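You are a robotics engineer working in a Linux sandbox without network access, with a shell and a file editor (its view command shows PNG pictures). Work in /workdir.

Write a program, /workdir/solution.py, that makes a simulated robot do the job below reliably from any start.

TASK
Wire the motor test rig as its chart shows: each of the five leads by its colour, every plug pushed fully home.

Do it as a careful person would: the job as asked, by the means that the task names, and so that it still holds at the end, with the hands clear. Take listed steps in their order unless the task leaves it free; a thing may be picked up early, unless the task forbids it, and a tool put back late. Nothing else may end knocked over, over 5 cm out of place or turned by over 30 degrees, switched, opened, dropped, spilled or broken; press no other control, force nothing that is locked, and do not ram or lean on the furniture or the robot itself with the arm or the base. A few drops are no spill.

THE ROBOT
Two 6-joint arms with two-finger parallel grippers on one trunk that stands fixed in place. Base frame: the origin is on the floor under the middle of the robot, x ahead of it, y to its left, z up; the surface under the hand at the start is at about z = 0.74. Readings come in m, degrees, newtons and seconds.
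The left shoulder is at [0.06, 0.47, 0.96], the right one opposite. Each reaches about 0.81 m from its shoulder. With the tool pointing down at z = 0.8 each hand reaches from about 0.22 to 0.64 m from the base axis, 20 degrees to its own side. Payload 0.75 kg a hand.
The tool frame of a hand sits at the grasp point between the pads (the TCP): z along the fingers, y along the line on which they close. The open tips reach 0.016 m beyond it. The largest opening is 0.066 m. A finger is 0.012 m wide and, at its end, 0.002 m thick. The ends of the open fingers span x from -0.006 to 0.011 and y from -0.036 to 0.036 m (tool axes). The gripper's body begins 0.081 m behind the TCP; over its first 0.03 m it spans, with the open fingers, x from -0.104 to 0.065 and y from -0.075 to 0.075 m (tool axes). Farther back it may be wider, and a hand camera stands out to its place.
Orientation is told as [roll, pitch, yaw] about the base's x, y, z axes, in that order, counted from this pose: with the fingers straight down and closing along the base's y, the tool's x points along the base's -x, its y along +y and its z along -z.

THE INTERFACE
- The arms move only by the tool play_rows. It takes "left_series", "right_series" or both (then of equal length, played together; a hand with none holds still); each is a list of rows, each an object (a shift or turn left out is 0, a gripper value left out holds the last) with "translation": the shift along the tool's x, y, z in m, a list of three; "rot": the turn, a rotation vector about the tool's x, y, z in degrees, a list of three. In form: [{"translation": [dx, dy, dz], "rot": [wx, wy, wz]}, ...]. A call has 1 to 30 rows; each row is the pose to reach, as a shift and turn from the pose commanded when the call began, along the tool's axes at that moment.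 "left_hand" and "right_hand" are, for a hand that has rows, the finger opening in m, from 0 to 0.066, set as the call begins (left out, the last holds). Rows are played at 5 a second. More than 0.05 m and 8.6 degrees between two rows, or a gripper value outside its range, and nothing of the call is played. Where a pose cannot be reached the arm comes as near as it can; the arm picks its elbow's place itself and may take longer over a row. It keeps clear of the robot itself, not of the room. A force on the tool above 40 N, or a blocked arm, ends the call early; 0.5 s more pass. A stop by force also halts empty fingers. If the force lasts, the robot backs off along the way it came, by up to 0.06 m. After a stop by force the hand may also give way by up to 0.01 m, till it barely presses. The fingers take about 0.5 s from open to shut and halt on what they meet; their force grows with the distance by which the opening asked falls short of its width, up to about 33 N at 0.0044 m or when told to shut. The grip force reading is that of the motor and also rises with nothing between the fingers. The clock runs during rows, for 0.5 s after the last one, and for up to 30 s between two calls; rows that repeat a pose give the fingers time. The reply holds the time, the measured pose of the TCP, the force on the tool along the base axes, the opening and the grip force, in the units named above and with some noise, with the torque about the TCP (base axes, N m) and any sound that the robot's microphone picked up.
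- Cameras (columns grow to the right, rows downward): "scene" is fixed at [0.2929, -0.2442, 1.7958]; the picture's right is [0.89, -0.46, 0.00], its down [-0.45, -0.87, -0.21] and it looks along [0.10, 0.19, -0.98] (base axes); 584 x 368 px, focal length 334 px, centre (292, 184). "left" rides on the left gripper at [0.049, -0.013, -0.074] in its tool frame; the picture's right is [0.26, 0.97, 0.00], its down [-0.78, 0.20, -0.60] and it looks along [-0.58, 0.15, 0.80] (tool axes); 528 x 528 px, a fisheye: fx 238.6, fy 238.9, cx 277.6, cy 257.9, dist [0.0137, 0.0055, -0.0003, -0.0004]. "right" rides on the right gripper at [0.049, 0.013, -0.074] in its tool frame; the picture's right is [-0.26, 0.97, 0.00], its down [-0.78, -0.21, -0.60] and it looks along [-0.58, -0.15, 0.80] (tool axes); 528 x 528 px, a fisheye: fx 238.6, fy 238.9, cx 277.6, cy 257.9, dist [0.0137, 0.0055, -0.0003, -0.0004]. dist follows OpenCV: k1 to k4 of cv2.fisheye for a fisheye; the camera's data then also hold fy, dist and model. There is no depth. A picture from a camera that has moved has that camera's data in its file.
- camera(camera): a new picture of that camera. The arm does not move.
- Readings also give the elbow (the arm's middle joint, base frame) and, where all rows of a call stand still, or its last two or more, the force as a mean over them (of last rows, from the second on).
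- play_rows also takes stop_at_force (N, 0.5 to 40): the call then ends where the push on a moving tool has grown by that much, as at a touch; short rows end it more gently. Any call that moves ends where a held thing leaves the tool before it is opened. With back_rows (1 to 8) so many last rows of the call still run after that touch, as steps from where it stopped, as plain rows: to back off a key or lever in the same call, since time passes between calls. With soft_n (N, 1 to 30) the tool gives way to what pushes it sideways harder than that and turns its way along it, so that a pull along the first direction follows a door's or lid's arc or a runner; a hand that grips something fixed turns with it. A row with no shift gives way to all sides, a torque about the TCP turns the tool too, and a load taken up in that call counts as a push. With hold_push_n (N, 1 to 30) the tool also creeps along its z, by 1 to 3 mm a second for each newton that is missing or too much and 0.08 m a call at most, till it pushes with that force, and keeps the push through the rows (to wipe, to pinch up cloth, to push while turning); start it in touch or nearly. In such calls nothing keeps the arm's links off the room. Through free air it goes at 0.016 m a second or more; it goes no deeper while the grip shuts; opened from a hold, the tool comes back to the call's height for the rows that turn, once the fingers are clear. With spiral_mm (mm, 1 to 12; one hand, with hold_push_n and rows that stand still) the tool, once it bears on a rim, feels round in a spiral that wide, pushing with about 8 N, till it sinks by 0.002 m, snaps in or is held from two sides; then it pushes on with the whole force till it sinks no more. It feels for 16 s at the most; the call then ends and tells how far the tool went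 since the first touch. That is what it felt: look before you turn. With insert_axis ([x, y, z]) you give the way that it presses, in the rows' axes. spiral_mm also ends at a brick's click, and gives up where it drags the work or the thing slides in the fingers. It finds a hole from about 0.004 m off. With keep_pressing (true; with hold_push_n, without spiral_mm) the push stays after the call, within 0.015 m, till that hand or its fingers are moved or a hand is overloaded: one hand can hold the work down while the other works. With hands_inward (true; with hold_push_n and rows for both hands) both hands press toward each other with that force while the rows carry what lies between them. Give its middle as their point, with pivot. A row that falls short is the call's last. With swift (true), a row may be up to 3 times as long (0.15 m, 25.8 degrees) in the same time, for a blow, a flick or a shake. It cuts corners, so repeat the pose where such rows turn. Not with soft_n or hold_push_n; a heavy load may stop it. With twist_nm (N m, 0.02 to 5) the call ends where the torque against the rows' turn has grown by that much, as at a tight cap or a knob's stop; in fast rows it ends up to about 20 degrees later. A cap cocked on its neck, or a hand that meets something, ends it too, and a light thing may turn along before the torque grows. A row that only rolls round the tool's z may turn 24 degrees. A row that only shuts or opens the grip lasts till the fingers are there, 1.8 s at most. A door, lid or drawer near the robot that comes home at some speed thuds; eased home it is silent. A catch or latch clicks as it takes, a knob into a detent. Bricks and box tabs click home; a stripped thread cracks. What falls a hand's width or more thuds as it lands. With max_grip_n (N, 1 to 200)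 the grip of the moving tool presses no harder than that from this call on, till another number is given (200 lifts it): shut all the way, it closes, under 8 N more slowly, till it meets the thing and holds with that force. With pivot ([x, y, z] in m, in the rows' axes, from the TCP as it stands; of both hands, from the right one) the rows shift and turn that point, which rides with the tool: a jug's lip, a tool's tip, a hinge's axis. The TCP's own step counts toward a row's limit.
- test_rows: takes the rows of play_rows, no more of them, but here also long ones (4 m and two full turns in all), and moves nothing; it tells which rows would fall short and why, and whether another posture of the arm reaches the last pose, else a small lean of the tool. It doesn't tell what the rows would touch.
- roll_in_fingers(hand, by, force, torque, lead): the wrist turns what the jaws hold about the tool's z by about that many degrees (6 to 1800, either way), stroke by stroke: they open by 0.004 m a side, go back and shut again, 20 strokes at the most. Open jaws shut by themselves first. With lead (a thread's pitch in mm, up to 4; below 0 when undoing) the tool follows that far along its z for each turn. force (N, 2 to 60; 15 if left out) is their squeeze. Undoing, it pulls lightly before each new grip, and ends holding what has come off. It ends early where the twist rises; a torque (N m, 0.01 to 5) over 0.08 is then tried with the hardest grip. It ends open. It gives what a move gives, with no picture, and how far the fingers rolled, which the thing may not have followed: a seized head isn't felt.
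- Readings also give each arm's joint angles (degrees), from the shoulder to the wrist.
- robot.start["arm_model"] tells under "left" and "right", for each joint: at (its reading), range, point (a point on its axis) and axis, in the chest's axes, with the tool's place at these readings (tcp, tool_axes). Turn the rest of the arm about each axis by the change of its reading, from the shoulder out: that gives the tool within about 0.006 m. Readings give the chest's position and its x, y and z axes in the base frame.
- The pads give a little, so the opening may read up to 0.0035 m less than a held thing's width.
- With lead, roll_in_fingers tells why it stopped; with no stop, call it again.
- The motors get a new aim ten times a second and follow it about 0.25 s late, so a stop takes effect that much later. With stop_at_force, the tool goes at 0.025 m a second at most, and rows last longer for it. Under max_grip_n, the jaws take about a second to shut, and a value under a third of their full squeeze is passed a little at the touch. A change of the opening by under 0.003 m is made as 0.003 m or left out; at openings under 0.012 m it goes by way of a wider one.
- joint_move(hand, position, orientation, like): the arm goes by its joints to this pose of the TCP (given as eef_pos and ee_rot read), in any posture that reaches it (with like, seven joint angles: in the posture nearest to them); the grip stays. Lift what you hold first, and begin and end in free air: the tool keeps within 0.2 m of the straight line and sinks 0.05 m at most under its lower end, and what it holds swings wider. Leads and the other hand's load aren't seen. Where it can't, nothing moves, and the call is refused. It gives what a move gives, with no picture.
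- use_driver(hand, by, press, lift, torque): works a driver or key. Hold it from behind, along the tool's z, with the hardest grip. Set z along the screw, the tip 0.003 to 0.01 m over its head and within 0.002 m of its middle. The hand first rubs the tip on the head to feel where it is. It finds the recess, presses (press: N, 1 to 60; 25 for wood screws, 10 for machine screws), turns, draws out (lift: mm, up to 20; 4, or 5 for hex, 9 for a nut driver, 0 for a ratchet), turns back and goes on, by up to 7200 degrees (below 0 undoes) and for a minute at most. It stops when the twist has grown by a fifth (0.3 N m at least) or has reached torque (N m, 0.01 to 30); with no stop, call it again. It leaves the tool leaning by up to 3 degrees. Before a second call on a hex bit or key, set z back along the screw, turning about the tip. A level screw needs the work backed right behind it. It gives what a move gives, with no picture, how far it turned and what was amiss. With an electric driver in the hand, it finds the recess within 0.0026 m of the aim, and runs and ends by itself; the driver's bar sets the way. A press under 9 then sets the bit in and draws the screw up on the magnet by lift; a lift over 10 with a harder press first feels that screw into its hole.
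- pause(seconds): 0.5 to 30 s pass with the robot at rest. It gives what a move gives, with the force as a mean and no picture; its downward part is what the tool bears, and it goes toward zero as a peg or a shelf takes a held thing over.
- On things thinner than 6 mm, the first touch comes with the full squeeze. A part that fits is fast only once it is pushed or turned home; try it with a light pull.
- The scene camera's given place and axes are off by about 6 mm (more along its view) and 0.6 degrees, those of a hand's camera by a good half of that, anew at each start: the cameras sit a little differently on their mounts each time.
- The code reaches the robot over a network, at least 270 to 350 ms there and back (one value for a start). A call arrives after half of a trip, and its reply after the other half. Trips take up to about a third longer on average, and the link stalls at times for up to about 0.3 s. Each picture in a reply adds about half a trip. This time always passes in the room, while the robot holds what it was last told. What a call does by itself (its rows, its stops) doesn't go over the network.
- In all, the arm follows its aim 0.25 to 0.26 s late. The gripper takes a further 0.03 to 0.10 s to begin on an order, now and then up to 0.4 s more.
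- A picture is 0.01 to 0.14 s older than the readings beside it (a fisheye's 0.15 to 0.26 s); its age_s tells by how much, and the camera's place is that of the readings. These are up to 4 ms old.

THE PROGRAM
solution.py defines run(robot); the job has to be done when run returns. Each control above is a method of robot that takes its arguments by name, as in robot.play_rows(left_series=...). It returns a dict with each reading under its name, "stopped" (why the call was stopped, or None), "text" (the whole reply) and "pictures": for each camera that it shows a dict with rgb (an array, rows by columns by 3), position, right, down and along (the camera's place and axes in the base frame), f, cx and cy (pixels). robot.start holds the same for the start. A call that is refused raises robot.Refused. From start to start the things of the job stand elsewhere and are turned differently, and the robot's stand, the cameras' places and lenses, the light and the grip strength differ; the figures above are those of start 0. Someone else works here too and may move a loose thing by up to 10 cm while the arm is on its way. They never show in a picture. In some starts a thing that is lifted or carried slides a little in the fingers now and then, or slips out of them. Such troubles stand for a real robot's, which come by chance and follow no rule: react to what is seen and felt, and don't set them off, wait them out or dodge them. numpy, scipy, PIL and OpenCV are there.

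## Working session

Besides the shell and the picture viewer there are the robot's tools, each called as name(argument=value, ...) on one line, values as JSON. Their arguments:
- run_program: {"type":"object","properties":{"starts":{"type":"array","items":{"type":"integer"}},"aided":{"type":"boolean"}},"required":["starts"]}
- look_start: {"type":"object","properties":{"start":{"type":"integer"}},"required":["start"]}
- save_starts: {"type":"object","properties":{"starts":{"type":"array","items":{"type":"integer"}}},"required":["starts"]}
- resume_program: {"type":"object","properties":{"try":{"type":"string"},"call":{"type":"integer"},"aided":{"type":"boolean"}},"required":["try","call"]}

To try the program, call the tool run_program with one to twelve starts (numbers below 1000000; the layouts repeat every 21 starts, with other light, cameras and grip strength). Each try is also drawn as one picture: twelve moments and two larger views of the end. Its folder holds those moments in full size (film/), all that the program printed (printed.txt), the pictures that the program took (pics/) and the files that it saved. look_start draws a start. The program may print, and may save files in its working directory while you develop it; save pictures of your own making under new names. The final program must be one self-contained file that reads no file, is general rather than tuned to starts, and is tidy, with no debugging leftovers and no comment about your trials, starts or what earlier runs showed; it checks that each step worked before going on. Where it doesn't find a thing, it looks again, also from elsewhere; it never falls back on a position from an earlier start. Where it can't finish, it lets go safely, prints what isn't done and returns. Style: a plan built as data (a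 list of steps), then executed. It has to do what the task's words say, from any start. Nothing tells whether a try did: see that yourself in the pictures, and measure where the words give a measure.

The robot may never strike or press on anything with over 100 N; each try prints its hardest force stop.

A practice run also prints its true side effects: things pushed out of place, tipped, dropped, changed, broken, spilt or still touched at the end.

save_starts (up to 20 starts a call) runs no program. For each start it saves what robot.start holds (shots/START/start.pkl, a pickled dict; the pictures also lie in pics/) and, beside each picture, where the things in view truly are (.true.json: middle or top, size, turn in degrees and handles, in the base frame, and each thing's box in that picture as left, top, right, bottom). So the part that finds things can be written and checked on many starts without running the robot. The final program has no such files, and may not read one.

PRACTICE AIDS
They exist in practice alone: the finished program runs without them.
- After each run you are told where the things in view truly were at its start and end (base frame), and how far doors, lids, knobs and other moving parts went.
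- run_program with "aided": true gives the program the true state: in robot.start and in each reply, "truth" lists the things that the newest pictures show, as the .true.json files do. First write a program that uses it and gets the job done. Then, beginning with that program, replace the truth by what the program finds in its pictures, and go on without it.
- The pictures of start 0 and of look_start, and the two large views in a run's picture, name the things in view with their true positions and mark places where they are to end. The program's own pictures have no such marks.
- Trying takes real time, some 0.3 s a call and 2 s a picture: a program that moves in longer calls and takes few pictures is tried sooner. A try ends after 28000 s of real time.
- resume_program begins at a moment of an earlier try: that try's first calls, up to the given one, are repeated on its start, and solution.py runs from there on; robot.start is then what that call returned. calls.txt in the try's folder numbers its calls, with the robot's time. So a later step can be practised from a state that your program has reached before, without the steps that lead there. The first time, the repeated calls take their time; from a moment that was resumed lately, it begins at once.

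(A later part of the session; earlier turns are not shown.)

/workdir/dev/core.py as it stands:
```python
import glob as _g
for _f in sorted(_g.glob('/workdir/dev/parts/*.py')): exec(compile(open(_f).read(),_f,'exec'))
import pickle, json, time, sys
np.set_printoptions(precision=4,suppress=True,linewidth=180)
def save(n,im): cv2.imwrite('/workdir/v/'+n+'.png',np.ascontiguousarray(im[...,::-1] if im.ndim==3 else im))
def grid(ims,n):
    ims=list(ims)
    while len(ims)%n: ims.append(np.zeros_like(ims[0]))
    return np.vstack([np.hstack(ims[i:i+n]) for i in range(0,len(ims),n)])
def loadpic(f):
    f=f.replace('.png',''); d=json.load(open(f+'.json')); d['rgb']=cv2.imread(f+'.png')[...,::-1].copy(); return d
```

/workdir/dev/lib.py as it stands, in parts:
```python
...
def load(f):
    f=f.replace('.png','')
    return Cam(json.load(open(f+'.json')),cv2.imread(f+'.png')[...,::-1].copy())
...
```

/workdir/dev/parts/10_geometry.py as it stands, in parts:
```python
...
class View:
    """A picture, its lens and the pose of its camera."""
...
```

```bash
cd /workdir/dev; ls ../shots/0 ../shots/0/pics; python - <<'E'
from core import *
loc=pickle.load(open('loc.pkl','rb')); print(type(loc), (list(loc.items())[:2] if isinstance(loc,dict) else loc[:2]))
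ims=[]
for s in range(20):
    p=pickle.load(open(f'/workdir/shots/{s}/start.pkl','rb'))['pictures']['scene']; v=View(p)
    ims.append(cv2.resize(v.rgb[0:230,330:584],None,fx=1.4,fy=1.4,interpolation=cv2.INTER_CUBIC))
save('a',grid(ims,5))
E
```

```text
../shots/0:
pics
start.pkl

../shots/0/pics:
000_left.json
000_left.png
000_left.true.json
000_right.json
000_right.png
000_right.true.json
000_scene.json
000_scene.png
000_scene.true.json
<class 'list'> [(0, [0.545, -0.028, 0.74], {'h': 'left', 'tag': 'pic', 'pic': {'position': array([0.2981, 0.19  , 0.9553]), 'right': array([-0.2288,  0.9675, -0.1077]), 'down': array([0.3884, 0.1922, 0.9012]), 'along': array([ 0.8927,  0.1644, -0.4197]), 'f': 238.6, 'cx': 277.6, 'cy': 257.9, 'fy': 238.9, 'dist': array([ 0.0137,  0.0055, -0.0003, -0.0004]), 'model': 'fisheye', 'age_s': 0.172, 'rgb': array([[[1, 1, 0],
        [0, 0, 0],
        [0, 0, 0],
        ...,
        [1, 1, 1],
        [0, 1, 0],
        [0, 0, 0]],

       [[1, 1, 0],
        [0, 1, 0],
        [0, 1, 0],
        ...,
        [0, 0, 0],
        [0, 0, 0],
        [0, 0, 0]],

       [[0, 1, 0],
        [0, 1, 0],
        [0, 1, 0],
        ...,
        [0, 0, 0],
        [0, 0, 0],
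        [2, 1, 0]],

       ...,

       [[0, 0, 0],
        [1, 0, 1],
        [0, 0, 0],
        ...,
        [0, 0, 0],
        [0, 0, 0],
        [0, 0, 0]],

       [[0, 0, 0],
        [0, 0, 0],
        [0, 0, 0],
        ...,
        [0, 0, 0],
        [0, 0, 0],
        [1, 0, 0]],

       [[0, 0, 0],
        [0, 0, 0],
        [0, 0, 0],
        ...,
        [0, 0, 0],
        [0, 0, 0],
        [0, 0, 0]]], shape=(528, 528, 3), dtype=uint8)}, 'truth': [{'name': 'red test lead', 'centre': [0.371, 0.125, 0.742], 'corners': [[0.304, 0.16, 0.742], [0.303, 0.093, 0.742], [0.469, 0.079, 0.746], [0.471, 0.167, 0.746]], 'top_z': 0.746}, {'name': 'red test plug', 'centre': [0.494, 0.167, 0.746], 'size': [0.012, 0.012, 0.05], 'yaw': 89.0, 'tilt': 90, 'foot_top_z': [0.74, 0.752]}, {'name': 'red test plug', 'centre': [0.492, 0.079, 0.746], 'size': [0.012, 0.012, 0.05], 'yaw': 89.0, 'tilt': 90, 'foot_top_z': [0.74, 0.752]}, {'name': 'yellow test lead', 'centre': [0.277, -0.172, 0.743], 'corners': [[0.2, -0.146, 0.742], [0.213, -0.206, 0.742], [0.383, -0.213, 0.746], [0.367, -0.124, 0.746]], 'top_z': 0.746}, {'name': 'yellow test plug', 'centre': [0.39, -0.125, 0.746], 'size': [0.012, 0.012, 0.05], 'yaw': 87.0, 'tilt': 90, 'foot_top_z': [0.74, 0.752]}, {'name': 'yellow test plug', 'centre': [0.406, -0.212, 0.746], 'size': [0.012, 0.012, 0.05], 'yaw': 92.0, 'tilt': 90, 'foot_top_z': [0.74, 0.752]}, {'name': 'black test lead', 'centre': [0.333, 0.279, 0.742], 'corners': [[0.258, 0.285, 0.742], [0.401, 0.195, 0.746], [0.441, 0.273, 0.746], [0.279, 0.335, 0.742]], 'top_z': 0.746}, {'name': 'black test plug', 'centre': [0.461, 0.262, 0.746], 'size': [0.012, 0.012, 0.05], 'yaw': 63.0, 'tilt': 90, 'foot_top_z': [0.74, 0.752]}, {'name': 'black test plug', 'centre': [0.421, 0.184, 0.746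], 'size': [0.012, 0.012, 0.05], 'yaw': 63.0, 'tilt': 90, 'foot_top_z': [0.74, 0.752]}, {'name': 'blue test lead', 'centre': [0.266, -0.186, 0.744], 'corners': [[0.188, -0.195, 0.743], [0.349, -0.255, 0.746], [0.373, -0.171, 0.746], [0.216, -0.136, 0.747]], 'top_z': 0.747}, {'name': 'blue test plug', 'centre': [0.395, -0.177, 0.746], 'size': [0.012, 0.012, 0.05], 'yaw': 77.0, 'tilt': 90, 'foot_top_z': [0.74, 0.752]}, {'name': 'blue test plug', 'centre': [0.371, -0.261, 0.746], 'size': [0.012, 0.012, 0.05], 'yaw': 77.0, 'tilt': 90, 'foot_top_z': [0.74, 0.752]}, {'name': 'purple test lead', 'centre': [0.365, -0.097, 0.742], 'corners': [[0.291, -0.123, 0.742], [0.459, -0.145, 0.746], [0.469, -0.058, 0.746], [0.297, -0.063, 0.742]], 'top_z': 0.746}, {'name': 'purple test plug', 'centre': [0.492, -0.059, 0.746], 'size': [0.012, 0.012, 0.05], 'yaw': 88.0, 'tilt': 90, 'foot_top_z': [0.74, 0.752]}, {'name': 'purple test plug', 'centre': [0.482, -0.146, 0.746], 'size': [0.012, 0.012, 0.05], 'yaw': 86.0, 'tilt': 90, 'foot_top_z': [0.74, 0.752]}], 'r': {'stopped': None, 'text': "clock: 7.3\nleft_eef_pos: [0.3757, 0.204, 0.9135]\nleft_ee_rot: [1.1, -29.0, -0.2]\nleft_contact_force: [-1.5, 3.5, 0.1]\nleft_mean force: [-1.85, 1.98, 0.47]\nleft_wrist_torque: [0.07, 0.07, 0.07]\nleft_opening: 0.066\nleft_finger_force: 0.0\nleft_joint angles: [50.9, 6.9, 0.0, 115.9, -33.7, 44.0, 72.8]\nleft_elbow: [0.12, 0.396, 1.2509]\nright_eef_pos: [0.2998, -0.3593, 0.9955]\nright_ee_rot: [-0.4, 1.0, 0.2]\nright_contact_force: [2.8, 1.3, 0.5]\nright_mean force: [3.26, 1.31, 0.9]\nright_wrist_torque: [0.02, 0.07, -0.01]\nright_opening: 0.066\nright_finger_force: 0.0\nright_joint angles: [24.8, -15.7, 0.0, 119.1, 0.1, 77.7, 24.5]\nright_elbow: [0.038, -0.4801, 1.2651]\nleft joints allow a turn about the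 tool's z of: [240.0, -100.0]\nchest position: [-0.0, -0.0001, 0.9599]\nchest axes: [[1.0, 0.0, 0.0], [0.0, 1.0, 0.0], [0.0, 0.0, 1.0]]", 'clock': 7.3, 'left_eef_pos': [0.3757, 0.204, 0.9135], 'left_ee_rot': [1.1, -29.0, -0.2], 'left_contact_force': [-1.5, 3.5, 0.1], 'left_mean force': [-1.85, 1.98, 0.47], 'left_wrist_torque': [0.07, 0.07, 0.07], 'left_opening': 0.066, 'left_finger_force': 0.0, 'left_joint angles': [50.9, 6.9, 0.0, 115.9, -33.7, 44.0, 72.8], 'left_elbow': [0.12, 0.396, 1.2509], 'right_eef_pos': [0.2998, -0.3593, 0.9955], 'right_ee_rot': [-0.4, 1.0, 0.2], 'right_contact_force': [2.8, 1.3, 0.5], 'right_mean force': [3.26, 1.31, 0.9], 'right_wrist_torque': [0.02, 0.07, -0.01], 'right_opening': 0.066, 'right_finger_force': 0.0, 'right_joint angles': [24.8, -15.7, 0.0, 119.1, 0.1, 77.7, 24.5], 'right_elbow': [0.038, -0.4801, 1.2651], "left joints allow a turn about the tool's z of": [240.0, -100.0], 'chest position': [-0.0, -0.0001, 0.9599], 'chest axes': [[1.0, 0.0, 0.0], [0.0, 1.0, 0.0], [0.0, 0.0, 1.0]], 'truth': [{'name': 'red test lead', 'centre': [0.371, 0.125, 0.742], 'corners': [[0.304, 0.16, 0.742], [0.303, 0.093, 0.742], [0.469, 0.079, 0.746], [0.471, 0.167, 0.746]], 'top_z': 0.746}, {'name': 'red test plug', 'centre': [0.494, 0.167, 0.746], 'size': [0.012, 0.012, 0.05], 'yaw': 89.0, 'tilt': 90, 'foot_top_z': [0.74, 0.752]}, {'name': 'red test plug', 'centre': [0.492, 0.079, 0.746], 'size': [0.012, 0.012, 0.05], 'yaw': 89.0, 'tilt': 90, 'foot_top_z': [0.74, 0.752]}, {'name': 'yellow test lead', 'centre': [0.277, -0.172, 0.743], 'corners': [[0.2, -0.146, 0.742], [0.213, -0.206, 0.742], [0.383, -0.213, 0.746], [0.367, -0.124, 0.746]], 'top_z': 0.746}, {'name': 'yellow test plug', 'centre': [0.39, -0.125, 0.746], 'size': [0.012, 0.012, 0.05], 'yaw': 87.0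, 'tilt': 90, 'foot_top_z': [0.74, 0.752]}, {'name': 'yellow test plug', 'centre': [0.406, -0.212, 0.746], 'size': [0.012, 0.012, 0.05], 'yaw': 92.0, 'tilt': 90, 'foot_top_z': [0.74, 0.752]}, {'name': 'black test lead', 'centre': [0.333, 0.279, 0.742], 'corners': [[0.258, 0.285, 0.742], [0.401, 0.195, 0.746], [0.441, 0.273, 0.746], [0.279, 0.335, 0.742]], 'top_z': 0.746}, {'name': 'black test plug', 'centre': [0.461, 0.262, 0.746], 'size': [0.012, 0.012, 0.05], 'yaw': 63.0, 'tilt': 90, 'foot_top_z': [0.74, 0.752]}, {'name': 'black test plug', 'centre': [0.421, 0.184, 0.746], 'size': [0.012, 0.012, 0.05], 'yaw': 63.0, 'tilt': 90, 'foot_top_z': [0.74, 0.752]}, {'name': 'blue test lead', 'centre': [0.266, -0.186, 0.744], 'corners': [[0.188, -0.195, 0.743], [0.349, -0.255, 0.746], [0.373, -0.171, 0.746], [0.216, -0.136, 0.747]], 'top_z': 0.747}, {'name': 'blue test plug', 'centre': [0.395, -0.177, 0.746], 'size': [0.012, 0.012, 0.05], 'yaw': 77.0, 'tilt': 90, 'foot_top_z': [0.74, 0.752]}, {'name': 'blue test plug', 'centre': [0.371, -0.261, 0.746], 'size': [0.012, 0.012, 0.05], 'yaw': 77.0, 'tilt': 90, 'foot_top_z': [0.74, 0.752]}, {'name': 'purple test lead', 'centre': [0.365, -0.097, 0.742], 'corners': [[0.291, -0.123, 0.742], [0.459, -0.145, 0.746], [0.469, -0.058, 0.746], [0.297, -0.063, 0.742]], 'top_z': 0.746}, {'name': 'purple test plug', 'centre': [0.492, -0.059, 0.746], 'size': [0.012, 0.012, 0.05], 'yaw': 88.0, 'tilt': 90, 'foot_top_z': [0.74, 0.752]}, {'name': 'purple test plug', 'centre': [0.482, -0.146, 0.746], 'size': [0.012, 0.012, 0.05], 'yaw': 86.0, 'tilt': 90, 'foot_top_z': [0.74, 0.752]}]}, 'cmd': (array([0.38, 0.2 , 0.92]), array([[-0.866, -0.   ,  0.5  ],
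       [-0.   ,  1.   ,  0.   ],
       [-0.5  , -0.   , -0.866]]))}, {'cam': <lib.Cam object at 0x7f79867ac050>, 'c0': <lib.Cam object at 0x7f7984f80050>, 'x': array([ 0.0019, -0.0005,  0.0001,  0.0148, -0.0178, -0.0248]), 'ok': array([ True,  True, False,  True, False,  True,  True,  True,  True,  True,  True,  True,  True,  True,  True,  True,  True, False,  True,  True,  True,  True,  True,  True,
        True,  True, False,  True,  True,  True,  True,  True,  True,  True,  True,  True,  True,  True,  True,  True, False,  True,  True,  True,  True,  True,  True,  True,
        True,  True,  True,  True,  True,  True,  True,  True,  True, False,  True,  True, False, False, False, False, False, False, False, False, False, False, False, False,
       False,  True,  True,  True, False, False, False, False,  True,  True, False, False, False, False, False,  True,  True,  True,  True,  True,  True,  True,  True,  True,
        True,  True,  True,  True,  True,  True,  True,  True,  True,  True,  True,  True,  True,  True,  True,  True,  True,  True,  True,  True,  True,  True,  True,  True,
        True,  True,  True,  True,  True, False,  True,  True,  True,  True,  True, False, False, False, False,  True,  True,  True,  True,  True, False, False, False, False,
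        True,  True,  True,  True,  True,  True, False, False, False, False,  True,  True,  True,  True,  True,  True, False, False, False, False,  True,  True,  True,  True,
        True, False, False, False, False, False, False,  True,  True,  True,  True, False, False, False, False, False, False, False, False, False, False, False, False, False,
       False, False, False,  True,  True,  True, False, False, False, False, False, False, False, False, False, False, False, False, False, False, False, False, False, False,
       False, False, False, False, False, False, False, False, False, False, False, False, False, False, False, False, False, False, False, False, False, False, False, False,
       False, False, False, False, False, False, False, False, False, False, False, False, False, False, False, False, False, False, False, False, False, False, False, False,
       False, False, False,  True, False, False, False, False, False, False, False, False, False, False, False, False, False, False, False, False,  True, False,  True,  True,
        True,  True,  True,  True,  True,  True,  True,  True,  True,  True,  True,  True,  True,  True,  True,  True,  True,  True,  True,  True,  True,  True,  True,  True,
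        True,  True,  True,  True,  True,  True,  True, False,  True,  True,  True,  True,  True,  True,  True,  True, False,  True,  True, False, False, False, False, False,
       False, False, False, False, False, False, False, False, False, False, False, False, False, False, False, False, False, False,  True, False,  True,  True,  True,  True,
        True,  True, False,  True,  True,  True, False,  True,  True,  True, False,  True,  True,  True,  True,  True,  True,  True,  True,  True,  True,  True,  True,  True,
        True,  True,  True,  True,  True,  True,  True,  True,  True,  True, False, False, False, False,  True,  True,  True,  True,  True,  True,  True,  True,  True,  True,
        True,  True,  True,  True,  True,  True,  True,  True,  True,  True, False, False, False, False,  True,  True, False,  True,  True,  True,  True,  True,  True, False,
       False, False, False, False, False, False, False, False, False, False, False, False, False, False, False, False, False, False, False, False, False, False, False, False,
       False, False, False, False, False, False, False, False, False, False, False, False, False, False, False, False, False, False, False, False, False, False, False, False,
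       False, False, False, False, False, False, False, False, False, False, False, False, False, False, False, False, False, False, False, False, False, False, False, False,
       False, False]), 'm': array([[324.4256, 221.6137],
       [324.02  , 223.6222],
       [322.8512, 225.1936],
       ...,
       [-17.424 , 181.1505],
       [-19.2794, 184.2396],
       [-21.1218, 187.3675]], shape=(506, 2)), 'n': array([[ 1.    , -0.0001],
       [ 0.9316,  0.3635],
       [ 0.7171,  0.6969],
       ...,
       [ 0.855 ,  0.5186],
       [ 0.8594,  0.5113],
       [ 0.8638,  0.5038]], shape=(506, 2)), 'r': array([ 0.103 ,  0.1441,  0.2847,  0.0293, -0.3336, -0.3147, -0.0371, -0.0331, -0.0007, -0.1227, -0.3778, -0.2184, -0.3745, -0.4297, -0.4365, -0.4703, -0.3863, -0.2733, -0.2394,
       -0.072 , -0.1949,  0.1316,  0.0696, -0.041 ,  0.0191, -0.066 , -0.2753, -0.1025, -0.0745, -0.0668, -0.0073,  0.0691, -0.1941, -0.1855, -0.4212, -0.5513, -0.3499, -0.2006,
       -0.1631, -0.148 ,  0.37  ,  0.008 , -0.0798, -0.3346, -0.1292,  0.0608,  0.1655,  0.2029,  0.1315, -0.2383, -0.0773,  0.0101, -0.1064, -0.1931,  0.0256, -0.1779, -0.1985,
       -0.3111, -0.1724,  0.1377,  2.4988,  2.501 ,  1.5033,  1.5054,  1.5068,  1.5072,  2.5067,  2.5052,  2.503 ,  2.5011,  1.7138, -2.5   , -1.2897, -0.1785, -0.3827, -0.5271,
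       -1.305 , -2.5016,  1.4974,  2.4974, -0.0483,  1.6734,  1.8764,  1.8577,  1.54  ,  2.506 ,  2.5044,  0.8862,  0.1016,  0.0179, -0.0011, -0.0621, -0.2072, -0.1908, -0.0741,
       -0.2025, -0.1392, -0.2372, -0.1649, -0.1052, -0.3169, -0.4443, -0.5089, -0.3762, -0.1754, -0.1548, -0.0626,  0.1906,  0.1155, -0.3004, -0.001 , -0.0376, -0.1489, -0.3679,
       -0.4323, -0.2805, -0.1758, -0.1131, -0.2227, -0.1266, -0.4499, -0.4565, -0.5246, -0.3812, -0.3327, -0.2832,  0.0022,  0.1646,  0.0464, -0.1005, -0.232 , -0.19  , -0.147 ,
       -0.1583, -0.2807, -0.2929, -0.103 , -0.0747, -0.0472, -0.1724, -0.4704, -0.4507, -0.3652, -0.3399, -0.3577, -0.3606, -0.0539,  0.0346, -0.0256, -0.1545, -0.2699, -0.2657,
       -0.1911, -0.2566, -0.0936, -0.0106,  0.0115,  0.0367, -0.047 , -0.3791, -0.3171, -0.3622, -0.3669, -0.3625, -0.3283, -0.0956,  0.0643,  0.0451,  0.0399, -0.1129, -0.2133,
       -0.1766, -0.161 , -0.1678, -0.0953,  0.0586,  0.1516,  0.0254, -0.3382, -0.3769, -0.2497, -0.2747, -0.2849, -0.2184, -0.2138, -0.3106,  0.0374,  0.0636, -0.011 , -0.2233,
       -0.2909, -0.2628, -0.2597, -0.319 , -0.1472,  0.078 ,  0.3395,  0.0656, -0.149 , -0.2322, -0.3266, -0.2967, -0.2876, -0.8849, -1.6403, -0.9013,  1.489 ,  1.6726,  1.6291,
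        1.6158,  1.4904,  1.493 ,  1.4956,  1.4984,  1.5017,  0.0473,  0.1246,  0.3476, -0.1051, -0.2125,  1.5098,  2.5096,  2.5092,  2.5079,  2.5049,  2.498 ,  2.4872,  2.4837,
        2.4852,  2.4876,  2.4901,  2.4926,  1.4952,  1.498 ,  1.5015,  1.5065,  2.1679,  2.2654,  1.5109,  1.5101,  2.01  ,  2.0098,  2.0094,  2.0081,  2.0049,  1.9973,  1.9857,
        1.9831,  1.985 ,  1.9874,  1.9899,  1.9923,  1.9949,  1.9977,  2.0012,  2.0069,  2.0132,  2.013 ,  2.0112,  2.0104,  2.4897,  1.4896,  2.4894,  1.4893,  1.4892,  1.903 ,
        1.4889,  0.3121,  1.4886,  1.4885,  1.4884,  1.8285,  1.3387,  1.7494,  1.4879,  1.4878,  1.4877,  1.4876,  1.4874,  2.0344,  1.4872,  2.4871,  1.487 ,  2.4869, -0.3534,
< truncated lines 113-172 >
... 0.05], 'yaw': 92.0, 'tilt': 90, 'foot_top_z': [0.74, 0.752]}, {'name': 'black test lead', 'centre': [0.333, 0.279, 0.742], 'corners': [[0.258, 0.285, 0.742], [0.401, 0.195, 0.746], [0.441, 0.273, 0.746], [0.279, 0.335, 0.742]], 'top_z': 0.746}, {'name': 'black test plug', 'centre': [0.461, 0.262, 0.746], 'size': [0.012, 0.012, 0.05], 'yaw': 63.0, 'tilt': 90, 'foot_top_z': [0.74, 0.752]}, {'name': 'black test plug', 'centre': [0.421, 0.184, 0.746], 'size': [0.012, 0.012, 0.05], 'yaw': 63.0, 'tilt': 90, 'foot_top_z': [0.74, 0.752]}, {'name': 'blue test lead', 'centre': [0.266, -0.186, 0.744], 'corners': [[0.188, -0.195, 0.743], [0.349, -0.255, 0.746], [0.373, -0.171, 0.746], [0.216, -0.136, 0.747]], 'top_z': 0.747}, {'name': 'blue test plug', 'centre': [0.395, -0.177, 0.746], 'size': [0.012, 0.012, 0.05], 'yaw': 77.0, 'tilt': 90, 'foot_top_z': [0.74, 0.752]}, {'name': 'blue test plug', 'centre': [0.371, -0.261, 0.746], 'size': [0.012, 0.012, 0.05], 'yaw': 77.0, 'tilt': 90, 'foot_top_z': [0.74, 0.752]}, {'name': 'purple test lead', 'centre': [0.365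, -0.097, 0.742], 'corners': [[0.291, -0.123, 0.742], [0.459, -0.145, 0.746], [0.469, -0.058, 0.746], [0.297, -0.063, 0.742]], 'top_z': 0.746}, {'name': 'purple test plug', 'centre': [0.492, -0.059, 0.746], 'size': [0.012, 0.012, 0.05], 'yaw': 88.0, 'tilt': 90, 'foot_top_z': [0.74, 0.752]}, {'name': 'purple test plug', 'centre': [0.482, -0.146, 0.746], 'size': [0.012, 0.012, 0.05], 'yaw': 86.0, 'tilt': 90, 'foot_top_z': [0.74, 0.752]}], 'r': {'stopped': None, 'text': "clock: 12.7\nleft_eef_pos: [0.3867, 0.2585, 0.8338]\nleft_ee_rot: [-2.9, -22.1, -0.7]\nleft_contact_force: [0.3, -0.6, -1.6]\nleft_mean force: [0.38, -0.51, -2.45]\nleft_wrist_torque: [0.09, 0.01, 0.01]\nleft_opening: 0.066\nleft_finger_force: 0.1\nleft_joint angles: [38.5, 11.9, 0.0, 125.9, -26.5, 25.1, 59.6]\nleft_elbow: [0.154, 0.395, 1.2411]\nright_eef_pos: [0.2994, -0.3597, 0.9953]\nright_ee_rot: [-0.4, 1.0, 0.1]\nright_contact_force: [1.7, 1.1, 0.7]\nright_mean force: [2.28, 1.55, 0.77]\nright_wrist_torque: [0.02, 0.06, -0.03]\nright_opening: 0.066\nright_finger_force: 0.0\nright_joint angles: [24.7, -15.8, 0.0, 119.3, 0.0, 77.7, 24.5]\nright_elbow: [0.038, -0.4801, 1.2651]\nleft joints allow a turn about the tool's z of: [230.0, -110.0]\nchest position: [-0.0, -0.0001, 0.9599]\nchest axes: [[1.0, 0.0, 0.0], [0.0, 1.0, 0.0], [0.0, 0.0, 1.0]]", 'clock': 12.7, 'left_eef_pos': [0.3867, 0.2585, 0.8338], 'left_ee_rot': [-2.9, -22.1, -0.7], 'left_contact_force': [0.3, -0.6, -1.6], 'left_mean force': [0.38, -0.51, -2.45], 'left_wrist_torque': [0.09, 0.01, 0.01], 'left_opening': 0.066, 'left_finger_force': 0.1, 'left_joint angles': [38.5, 11.9, 0.0, 125.9, -26.5, 25.1, 59.6], 'left_elbow': [0.154, 0.395, 1.2411], 'right_eef_pos': [0.2994, -0.3597, 0.9953], 'right_ee_rot': [-0.4, 1.0, 0.1], 'right_contact_force':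 [1.7, 1.1, 0.7], 'right_mean force': [2.28, 1.55, 0.77], 'right_wrist_torque': [0.02, 0.06, -0.03], 'right_opening': 0.066, 'right_finger_force': 0.0, 'right_joint angles': [24.7, -15.8, 0.0, 119.3, 0.0, 77.7, 24.5], 'right_elbow': [0.038, -0.4801, 1.2651], "left joints allow a turn about the tool's z of": [230.0, -110.0], 'chest position': [-0.0, -0.0001, 0.9599], 'chest axes': [[1.0, 0.0, 0.0], [0.0, 1.0, 0.0], [0.0, 0.0, 1.0]], 'truth': [{'name': 'red test lead', 'centre': [0.371, 0.125, 0.742], 'corners': [[0.304, 0.16, 0.742], [0.303, 0.093, 0.742], [0.469, 0.079, 0.746], [0.471, 0.167, 0.746]], 'top_z': 0.746}, {'name': 'red test plug', 'centre': [0.494, 0.167, 0.746], 'size': [0.012, 0.012, 0.05], 'yaw': 89.0, 'tilt': 90, 'foot_top_z': [0.74, 0.752]}, {'name': 'red test plug', 'centre': [0.492, 0.079, 0.746], 'size': [0.012, 0.012, 0.05], 'yaw': 89.0, 'tilt': 90, 'foot_top_z': [0.74, 0.752]}, {'name': 'yellow test lead', 'centre': [0.277, -0.172, 0.743], 'corners': [[0.2, -0.146, 0.742], [0.213, -0.206, 0.742], [0.383, -0.213, 0.746], [0.367, -0.124, 0.746]], 'top_z': 0.746}, {'name': 'yellow test plug', 'centre': [0.39, -0.125, 0.746], 'size': [0.012, 0.012, 0.05], 'yaw': 87.0, 'tilt': 90, 'foot_top_z': [0.74, 0.752]}, {'name': 'yellow test plug', 'centre': [0.406, -0.212, 0.746], 'size': [0.012, 0.012, 0.05], 'yaw': 92.0, 'tilt': 90, 'foot_top_z': [0.74, 0.752]}, {'name': 'black test lead', 'centre': [0.333, 0.279, 0.742], 'corners': [[0.258, 0.285, 0.742], [0.401, 0.195, 0.746], [0.441, 0.273, 0.746], [0.279, 0.335, 0.742]], 'top_z': 0.746}, {'name': 'black test plug', 'centre': [0.461, 0.262, 0.746], 'size': [0.012, 0.012, 0.05], 'yaw': 63.0, 'tilt': 90, 'foot_top_z': [0.74, 0.752]}, {'name': 'black test plug', 'centre': [0.421, 0.184, 0.746], 'size': [0.012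, 0.012, 0.05], 'yaw': 63.0, 'tilt': 90, 'foot_top_z': [0.74, 0.752]}, {'name': 'blue test lead', 'centre': [0.266, -0.186, 0.744], 'corners': [[0.188, -0.195, 0.743], [0.349, -0.255, 0.746], [0.373, -0.171, 0.746], [0.216, -0.136, 0.747]], 'top_z': 0.747}, {'name': 'blue test plug', 'centre': [0.395, -0.177, 0.746], 'size': [0.012, 0.012, 0.05], 'yaw': 77.0, 'tilt': 90, 'foot_top_z': [0.74, 0.752]}, {'name': 'blue test plug', 'centre': [0.371, -0.261, 0.746], 'size': [0.012, 0.012, 0.05], 'yaw': 77.0, 'tilt': 90, 'foot_top_z': [0.74, 0.752]}, {'name': 'purple test lead', 'centre': [0.365, -0.097, 0.742], 'corners': [[0.291, -0.123, 0.742], [0.459, -0.145, 0.746], [0.469, -0.058, 0.746], [0.297, -0.063, 0.742]], 'top_z': 0.746}, {'name': 'purple test plug', 'centre': [0.492, -0.059, 0.746], 'size': [0.012, 0.012, 0.05], 'yaw': 88.0, 'tilt': 90, 'foot_top_z': [0.74, 0.752]}, {'name': 'purple test plug', 'centre': [0.482, -0.146, 0.746], 'size': [0.012, 0.012, 0.05], 'yaw': 86.0, 'tilt': 90, 'foot_top_z': [0.74, 0.752]}]}, 'cmd': (array([0.393 , 0.2538, 0.8468]), array([[-0.9138,  0.0405,  0.4041],
       [ 0.0079,  0.9966, -0.0819],
       [-0.406 , -0.0717, -0.911 ]]))}, {'cam': <lib.Cam object at 0x7f7984f80190>, 'c0': <lib.Cam object at 0x7f7986bd9f30>, 'x': array([-0.0036, -0.001 , -0.0142,  0.0171, -0.0722, -0.0281]), 'ok': array([ True,  True,  True,  True,  True,  True,  True,  True,  True, False,  True,  True,  True,  True,  True,  True,  True,  True,  True, False,  True,  True,  True,  True,
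        True,  True,  True,  True,  True,  True, False,  True,  True,  True,  True,  True,  True,  True,  True,  True,  True, False,  True,  True,  True,  True,  True,  True,
        True, False,  True,  True,  True,  True,  True, False,  True,  True,  True,  True, False, False, False, False, False, False, False, False, False, False, False, False,
       False, False, False, False, False, False, False, False, False, False, False, False, False, False, False, False, False, False, False, False, False, False, False, False,
       False, False, False, False, False, False, False, False, False, False, False,  True,  True,  True,  True, False, False, False, False, False, False, False, False, False,
       False, False, False, False, False, False, False, False, False, False, False, False, False, False, False, False, False, False, False, False, False, False, False, False,
       False, False, False, False, False, False, False, False, False, False, False, False, False, False, False, False, False, False, False, False, False, False, False, False,
       False, False, False, False, False, False, False, False, False, False, False, False, False, False, False, False, False, False, False, False, False, False, False, False,
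       False, False, False, False, False, False, False, False, False, False, False, False, False, False, False, False, False, False, False, False, False, False, False, False,
       False, False, False, False, False, False, False, False, False, False, False, False, False, False, False, False, False, False, False, False, False, False, False, False,
       False, False, False, False, False, False, False, False, False, False, False, False, False, False, False, False, False, False, False, False, False, False, False, False,
       False,  True, False, False, False, False,  True,  True, False, False, False, False,  True, False,  True, False, False, False, False, False,  True,  True,  True, False,
        True,  True,  True, False,  True,  True,  True,  True,  True,  True,  True,  True,  True,  True,  True,  True,  True,  True,  True,  True, False, False, False, False,
       False, False, False, False, False,  True, False, False, False, False, False, False, False, False, False, False, False, False, False, False, False, False, False, False,
       False,  True,  True,  True,  True,  True,  True,  True,  True,  True,  True, False, False, False, False, False, False, False, False, False, False,  True, False, False,
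       False, False, False, False, False, False, False, False, False, False, False, False, False, False, False, False, False, False, False, False, False, False, False, False,
       False, False, False, False, False, False, False, False, False, False, False, False, False, False, False, False, False, False, False, False, False, False, False, False,
       False, False, False, False, False, False, False, False, False, False, False, False, False, False, False, False, False, False, False, False, False, False, False, False,
       False, False, False, False, False, False, False, False, False, False, False, False, False, False, False, False, False, False, False, False, False, False, False, False,
       False, False, False, False, False, False, False, False, False, False, False, False, False, False, False, False, False, False, False, False, False, False, False, False,
       False, False, False, False, False, False, False, False, False, False, False, False, False, False, False, False, False, False, False, False, False, False, False, False,
       False, False]), 'm': array([[285.2603, 292.2872],
       [284.27  , 295.112 ],
       [282.507 , 297.5366],
       ...,
       [-35.4374, 214.6693],
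       [-37.186 , 217.7255],
       [-38.916 , 220.8095]], shape=(506, 2)), 'n': array([[0.9907, 0.1359],
       [0.8911, 0.4538],
       [0.6916, 0.7223],
       ...,
       [0.8658, 0.5003],
       [0.87  , 0.493 ],
       [0.8742, 0.4856]], shape=(506, 2)), 'r': array([-0.0649,  0.0504,  0.0243,  0.032 ,  0.356 ,  0.3456,  0.0549, -0.0321, -0.0756, -0.2587, -0.1174, -0.2222, -0.1933, -0.1501,  0.1606,  0.1859, -0.0383, -0.0797, -0.0225,
        0.2612, -0.0512, -0.0779, -0.0034,  0.0972,  0.3019,  0.0688, -0.1869, -0.0739, -0.0271, -0.1272, -0.2783, -0.1098, -0.0767,  0.0625,  0.3353,  0.3037, -0.0693, -0.1024,
       -0.0173, -0.0973, -0.2064, -0.3044, -0.1975, -0.1936, -0.3177, -0.101 , -0.0284, -0.0873, -0.1518, -0.2994,  0.1662,  0.1717,  0.0701,  0.1302,  0.1   ,  0.2369,  0.1061,
        0.0066, -0.0292, -0.0538,  1.5096,  2.0887,  1.5316,  1.4884,  1.4849,  1.4843,  1.4859,  1.4879,  2.4883,  2.4867,  2.4837,  2.4806,  2.4267,  1.8761,  2.4843,  2.4926,
        2.5031,  2.5123,  2.5165,  1.5151,  2.5242,  1.5127,  2.5008,  2.4896,  1.4799,  1.4729,  1.4694,  1.4688,  1.4691,  1.4688,  2.2449,  2.468 ,  2.47  ,  2.4756,  2.4863,
        1.5024,  1.5207,  1.534 ,  1.5378,  1.5334,  2.5402,  2.526 ,  2.5037,  2.4947,  2.4784,  2.4629,  1.4525, -2.2537, -0.5885,  0.053 , -0.0203, -0.3638, -1.3937,  2.2223,
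        2.486 ,  1.5113,  1.5389,  2.5564,  2.5125,  2.5522,  2.5628,  1.5463,  1.5279,  1.9828,  2.0211,  2.1375,  2.4281,  2.4221,  2.4239,  2.4008,  2.4304,  2.435 ,  2.4428,
        2.4571,  2.4823,  2.5225,  2.5658,  2.1667,  2.5873,  1.5772,  2.5764,  2.5592,  2.5398,  1.5162,  1.4845,  2.431 ,  2.4127,  2.406 ,  2.4092,  2.4134,  1.9836,  1.4232,
        1.4322,  1.4484,  1.4784,  1.529 ,  1.5832,  1.6056,  1.6031,  2.5915,  2.5882,  2.571 ,  2.1938,  2.2032,  2.3722,  2.4376,  2.3984, -2.6078, -2.6034, -2.4532, -2.4142,
       -2.5874, -2.5777,  2.4399,  1.9749,  2.2281,  2.5476,  2.6211,  1.6164,  1.6037, -0.5473, -0.5868, -1.1865, -2.4643,  1.4954,  1.5182,  2.3854,  2.3804,  2.386 ,  2.1786,
        2.1812,  1.6215,  1.4719,  1.6488,  1.0506,  0.657 ,  0.7902, -0.2162, -0.4347, -0.58  ,  2.1114,  2.095 ,  2.0757,  2.0495,  2.0051,  1.9257,  1.8684,  1.8661,  1.8732,
        1.8795,  1.8849,  1.8914,  1.9015,  1.9203,  1.9601,  2.0461,  2.1343,  2.1496,  2.1402,  2.1265,  2.1189,  2.103 ,  2.0842,  2.0583,  2.0121,  1.9218,  1.8583,  1.8582,
        1.8661,  1.8725,  1.878 ,  1.8845,  1.8944,  1.9131,  1.9542,  2.05  ,  2.1461,  2.1579,  2.1472,  2.1335,  2.1253,  2.11  ,  2.0919,  2.0665,  2.0192,  1.9183,  1.8495,
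        1.8516,  1.8601,  1.8666,  1.8721,  1.8784,  1.8881,  1.9065,  1.9483,  2.0534,  2.1565,  2.1645,  2.153 ,  2.1394,  2.585 ,  1.5844,  2.5838,  1.5831, -0.4175,  0.6147,
        1.5811,  1.5803,  1.5796,  1.5788,  0.5316,  0.5346,  0.9701,  1.5754,  1.5746,  1.5737,  0.5549,  1.5718,  0.5342,  1.5699,  1.5689,  2.5679,  2.5669,  1.5659, -0.1656,
       -0.207 ,  0.1554,  0.3382,  0.0073, -0.1609, -0.1942,  0.295 ,  0.3197,  0.0569, -0.172 ,  0.0344,  0.0085,  0.0329,  0.1297, -0.1712, -0.0454, -0.0863, -0.1022,  0.0275,
       -0.0093, -0.1181, -0.0803, -0.2056,  2.5116,  2.5581,  1.5571,  2.5562,  2.5552,  1.5543,  2.5534,  1.5524,  1.5515, -0.6264,  1.5496,  1.5487,  2.5478,  2.5468,  1.5459,
        1.545 ,  1.5441,  1.5432,  2.5423,  2.5414,  2.5406,  1.5397,  1.5388,  1.538 ,  2.5194,  2.1837,  1.5226,  1.5242,  2.121 , -0.2701, -0.1965, -0.1064, -0.0094, -0.1049,
       -0.1583, -0.1715, -0.1382, -0.0669,  0.1175,  1.5414,  1.5427,  1.544 ,  1.5452,  1.5465,  1.5477,  2.3996,  2.2534,  2.5512,  2.4408,  0.0375, -2.5369,  2.4747,  2.4865,
        1.4986,  1.5109,  2.5234,  1.5362,  1.6119,  2.1912,  2.5862,  2.573 ,  2.5595,  1.5459,  1.532 ,  1.8126,  1.8217,  2.5119,  2.4609,  1.5298,  2.5287,  1.8344,  1.5267,
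        1.5257,  1.5247,  2.5237,  1.5227,  2.5218,  1.5209,  1.5199,  1.519 ,  1.5182,  2.5173, -1.2848, -1.3697, -1.2612, -1.341 , -1.4102, -1.2377, -1.4841, -1.7671,  1.559 ,
        1.5604,  2.5617,  2.563 ,  2.5643,  1.5655,  1.5668,  1.6688,  2.5691,  1.5702,  1.5713,  1.5724,  1.5734,  2.5745,  2.0088,  1.5764,  0.4225, -0.1092, -0.8761,  2.5801,
        2.081 ,  2.0819,  2.0827,  2.0835,  2.3816,  1.3942,  1.4705,  1.4201,  2.4334,  1.4469,  1.4606,  2.4745,  2.4885, -1.2518, -2.0178, -2.3665,  1.6225,  2.1114,  2.1002,
        2.0889,  2.0774,  2.0659,  1.5069,  1.5064,  1.5058,  1.5053,  1.5048,  1.5043,  2.0038,  2.0033,  2.0028,  2.0023,  2.0019,  2.0014,  2.0009,  2.0005,  2.    ,  1.9996,
        1.9991,  1.9987,  1.9983,  1.9978,  1.9974,  1.997 ,  1.9966,  1.9962,  2.0876,  2.0881,  2.0886,  2.0892,  2.0897,  2.0902,  2.0907,  2.0912,  2.0917,  2.0922,  2.0926,
        2.0931,  2.0936,  2.094 ,  2.0944,  2.0949,  2.0953,  2.0957,  2.0962,  2.0966,  2.097 ,  2.0974,  2.0978,  2.0982,  2.3422,  2.3527,  1.9066,  1.624 ,  1.8848,  1.8957,
        1.9068,  1.9179,  1.9291,  2.1707,  2.1617,  2.1527,  2.1436,  2.1344,  2.1251,  2.1158,  2.1064,  2.097 ]), 'pairs': [(0, np.int64(3)), (1, np.int64(2)), (2, np.int64(1))]})]
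```

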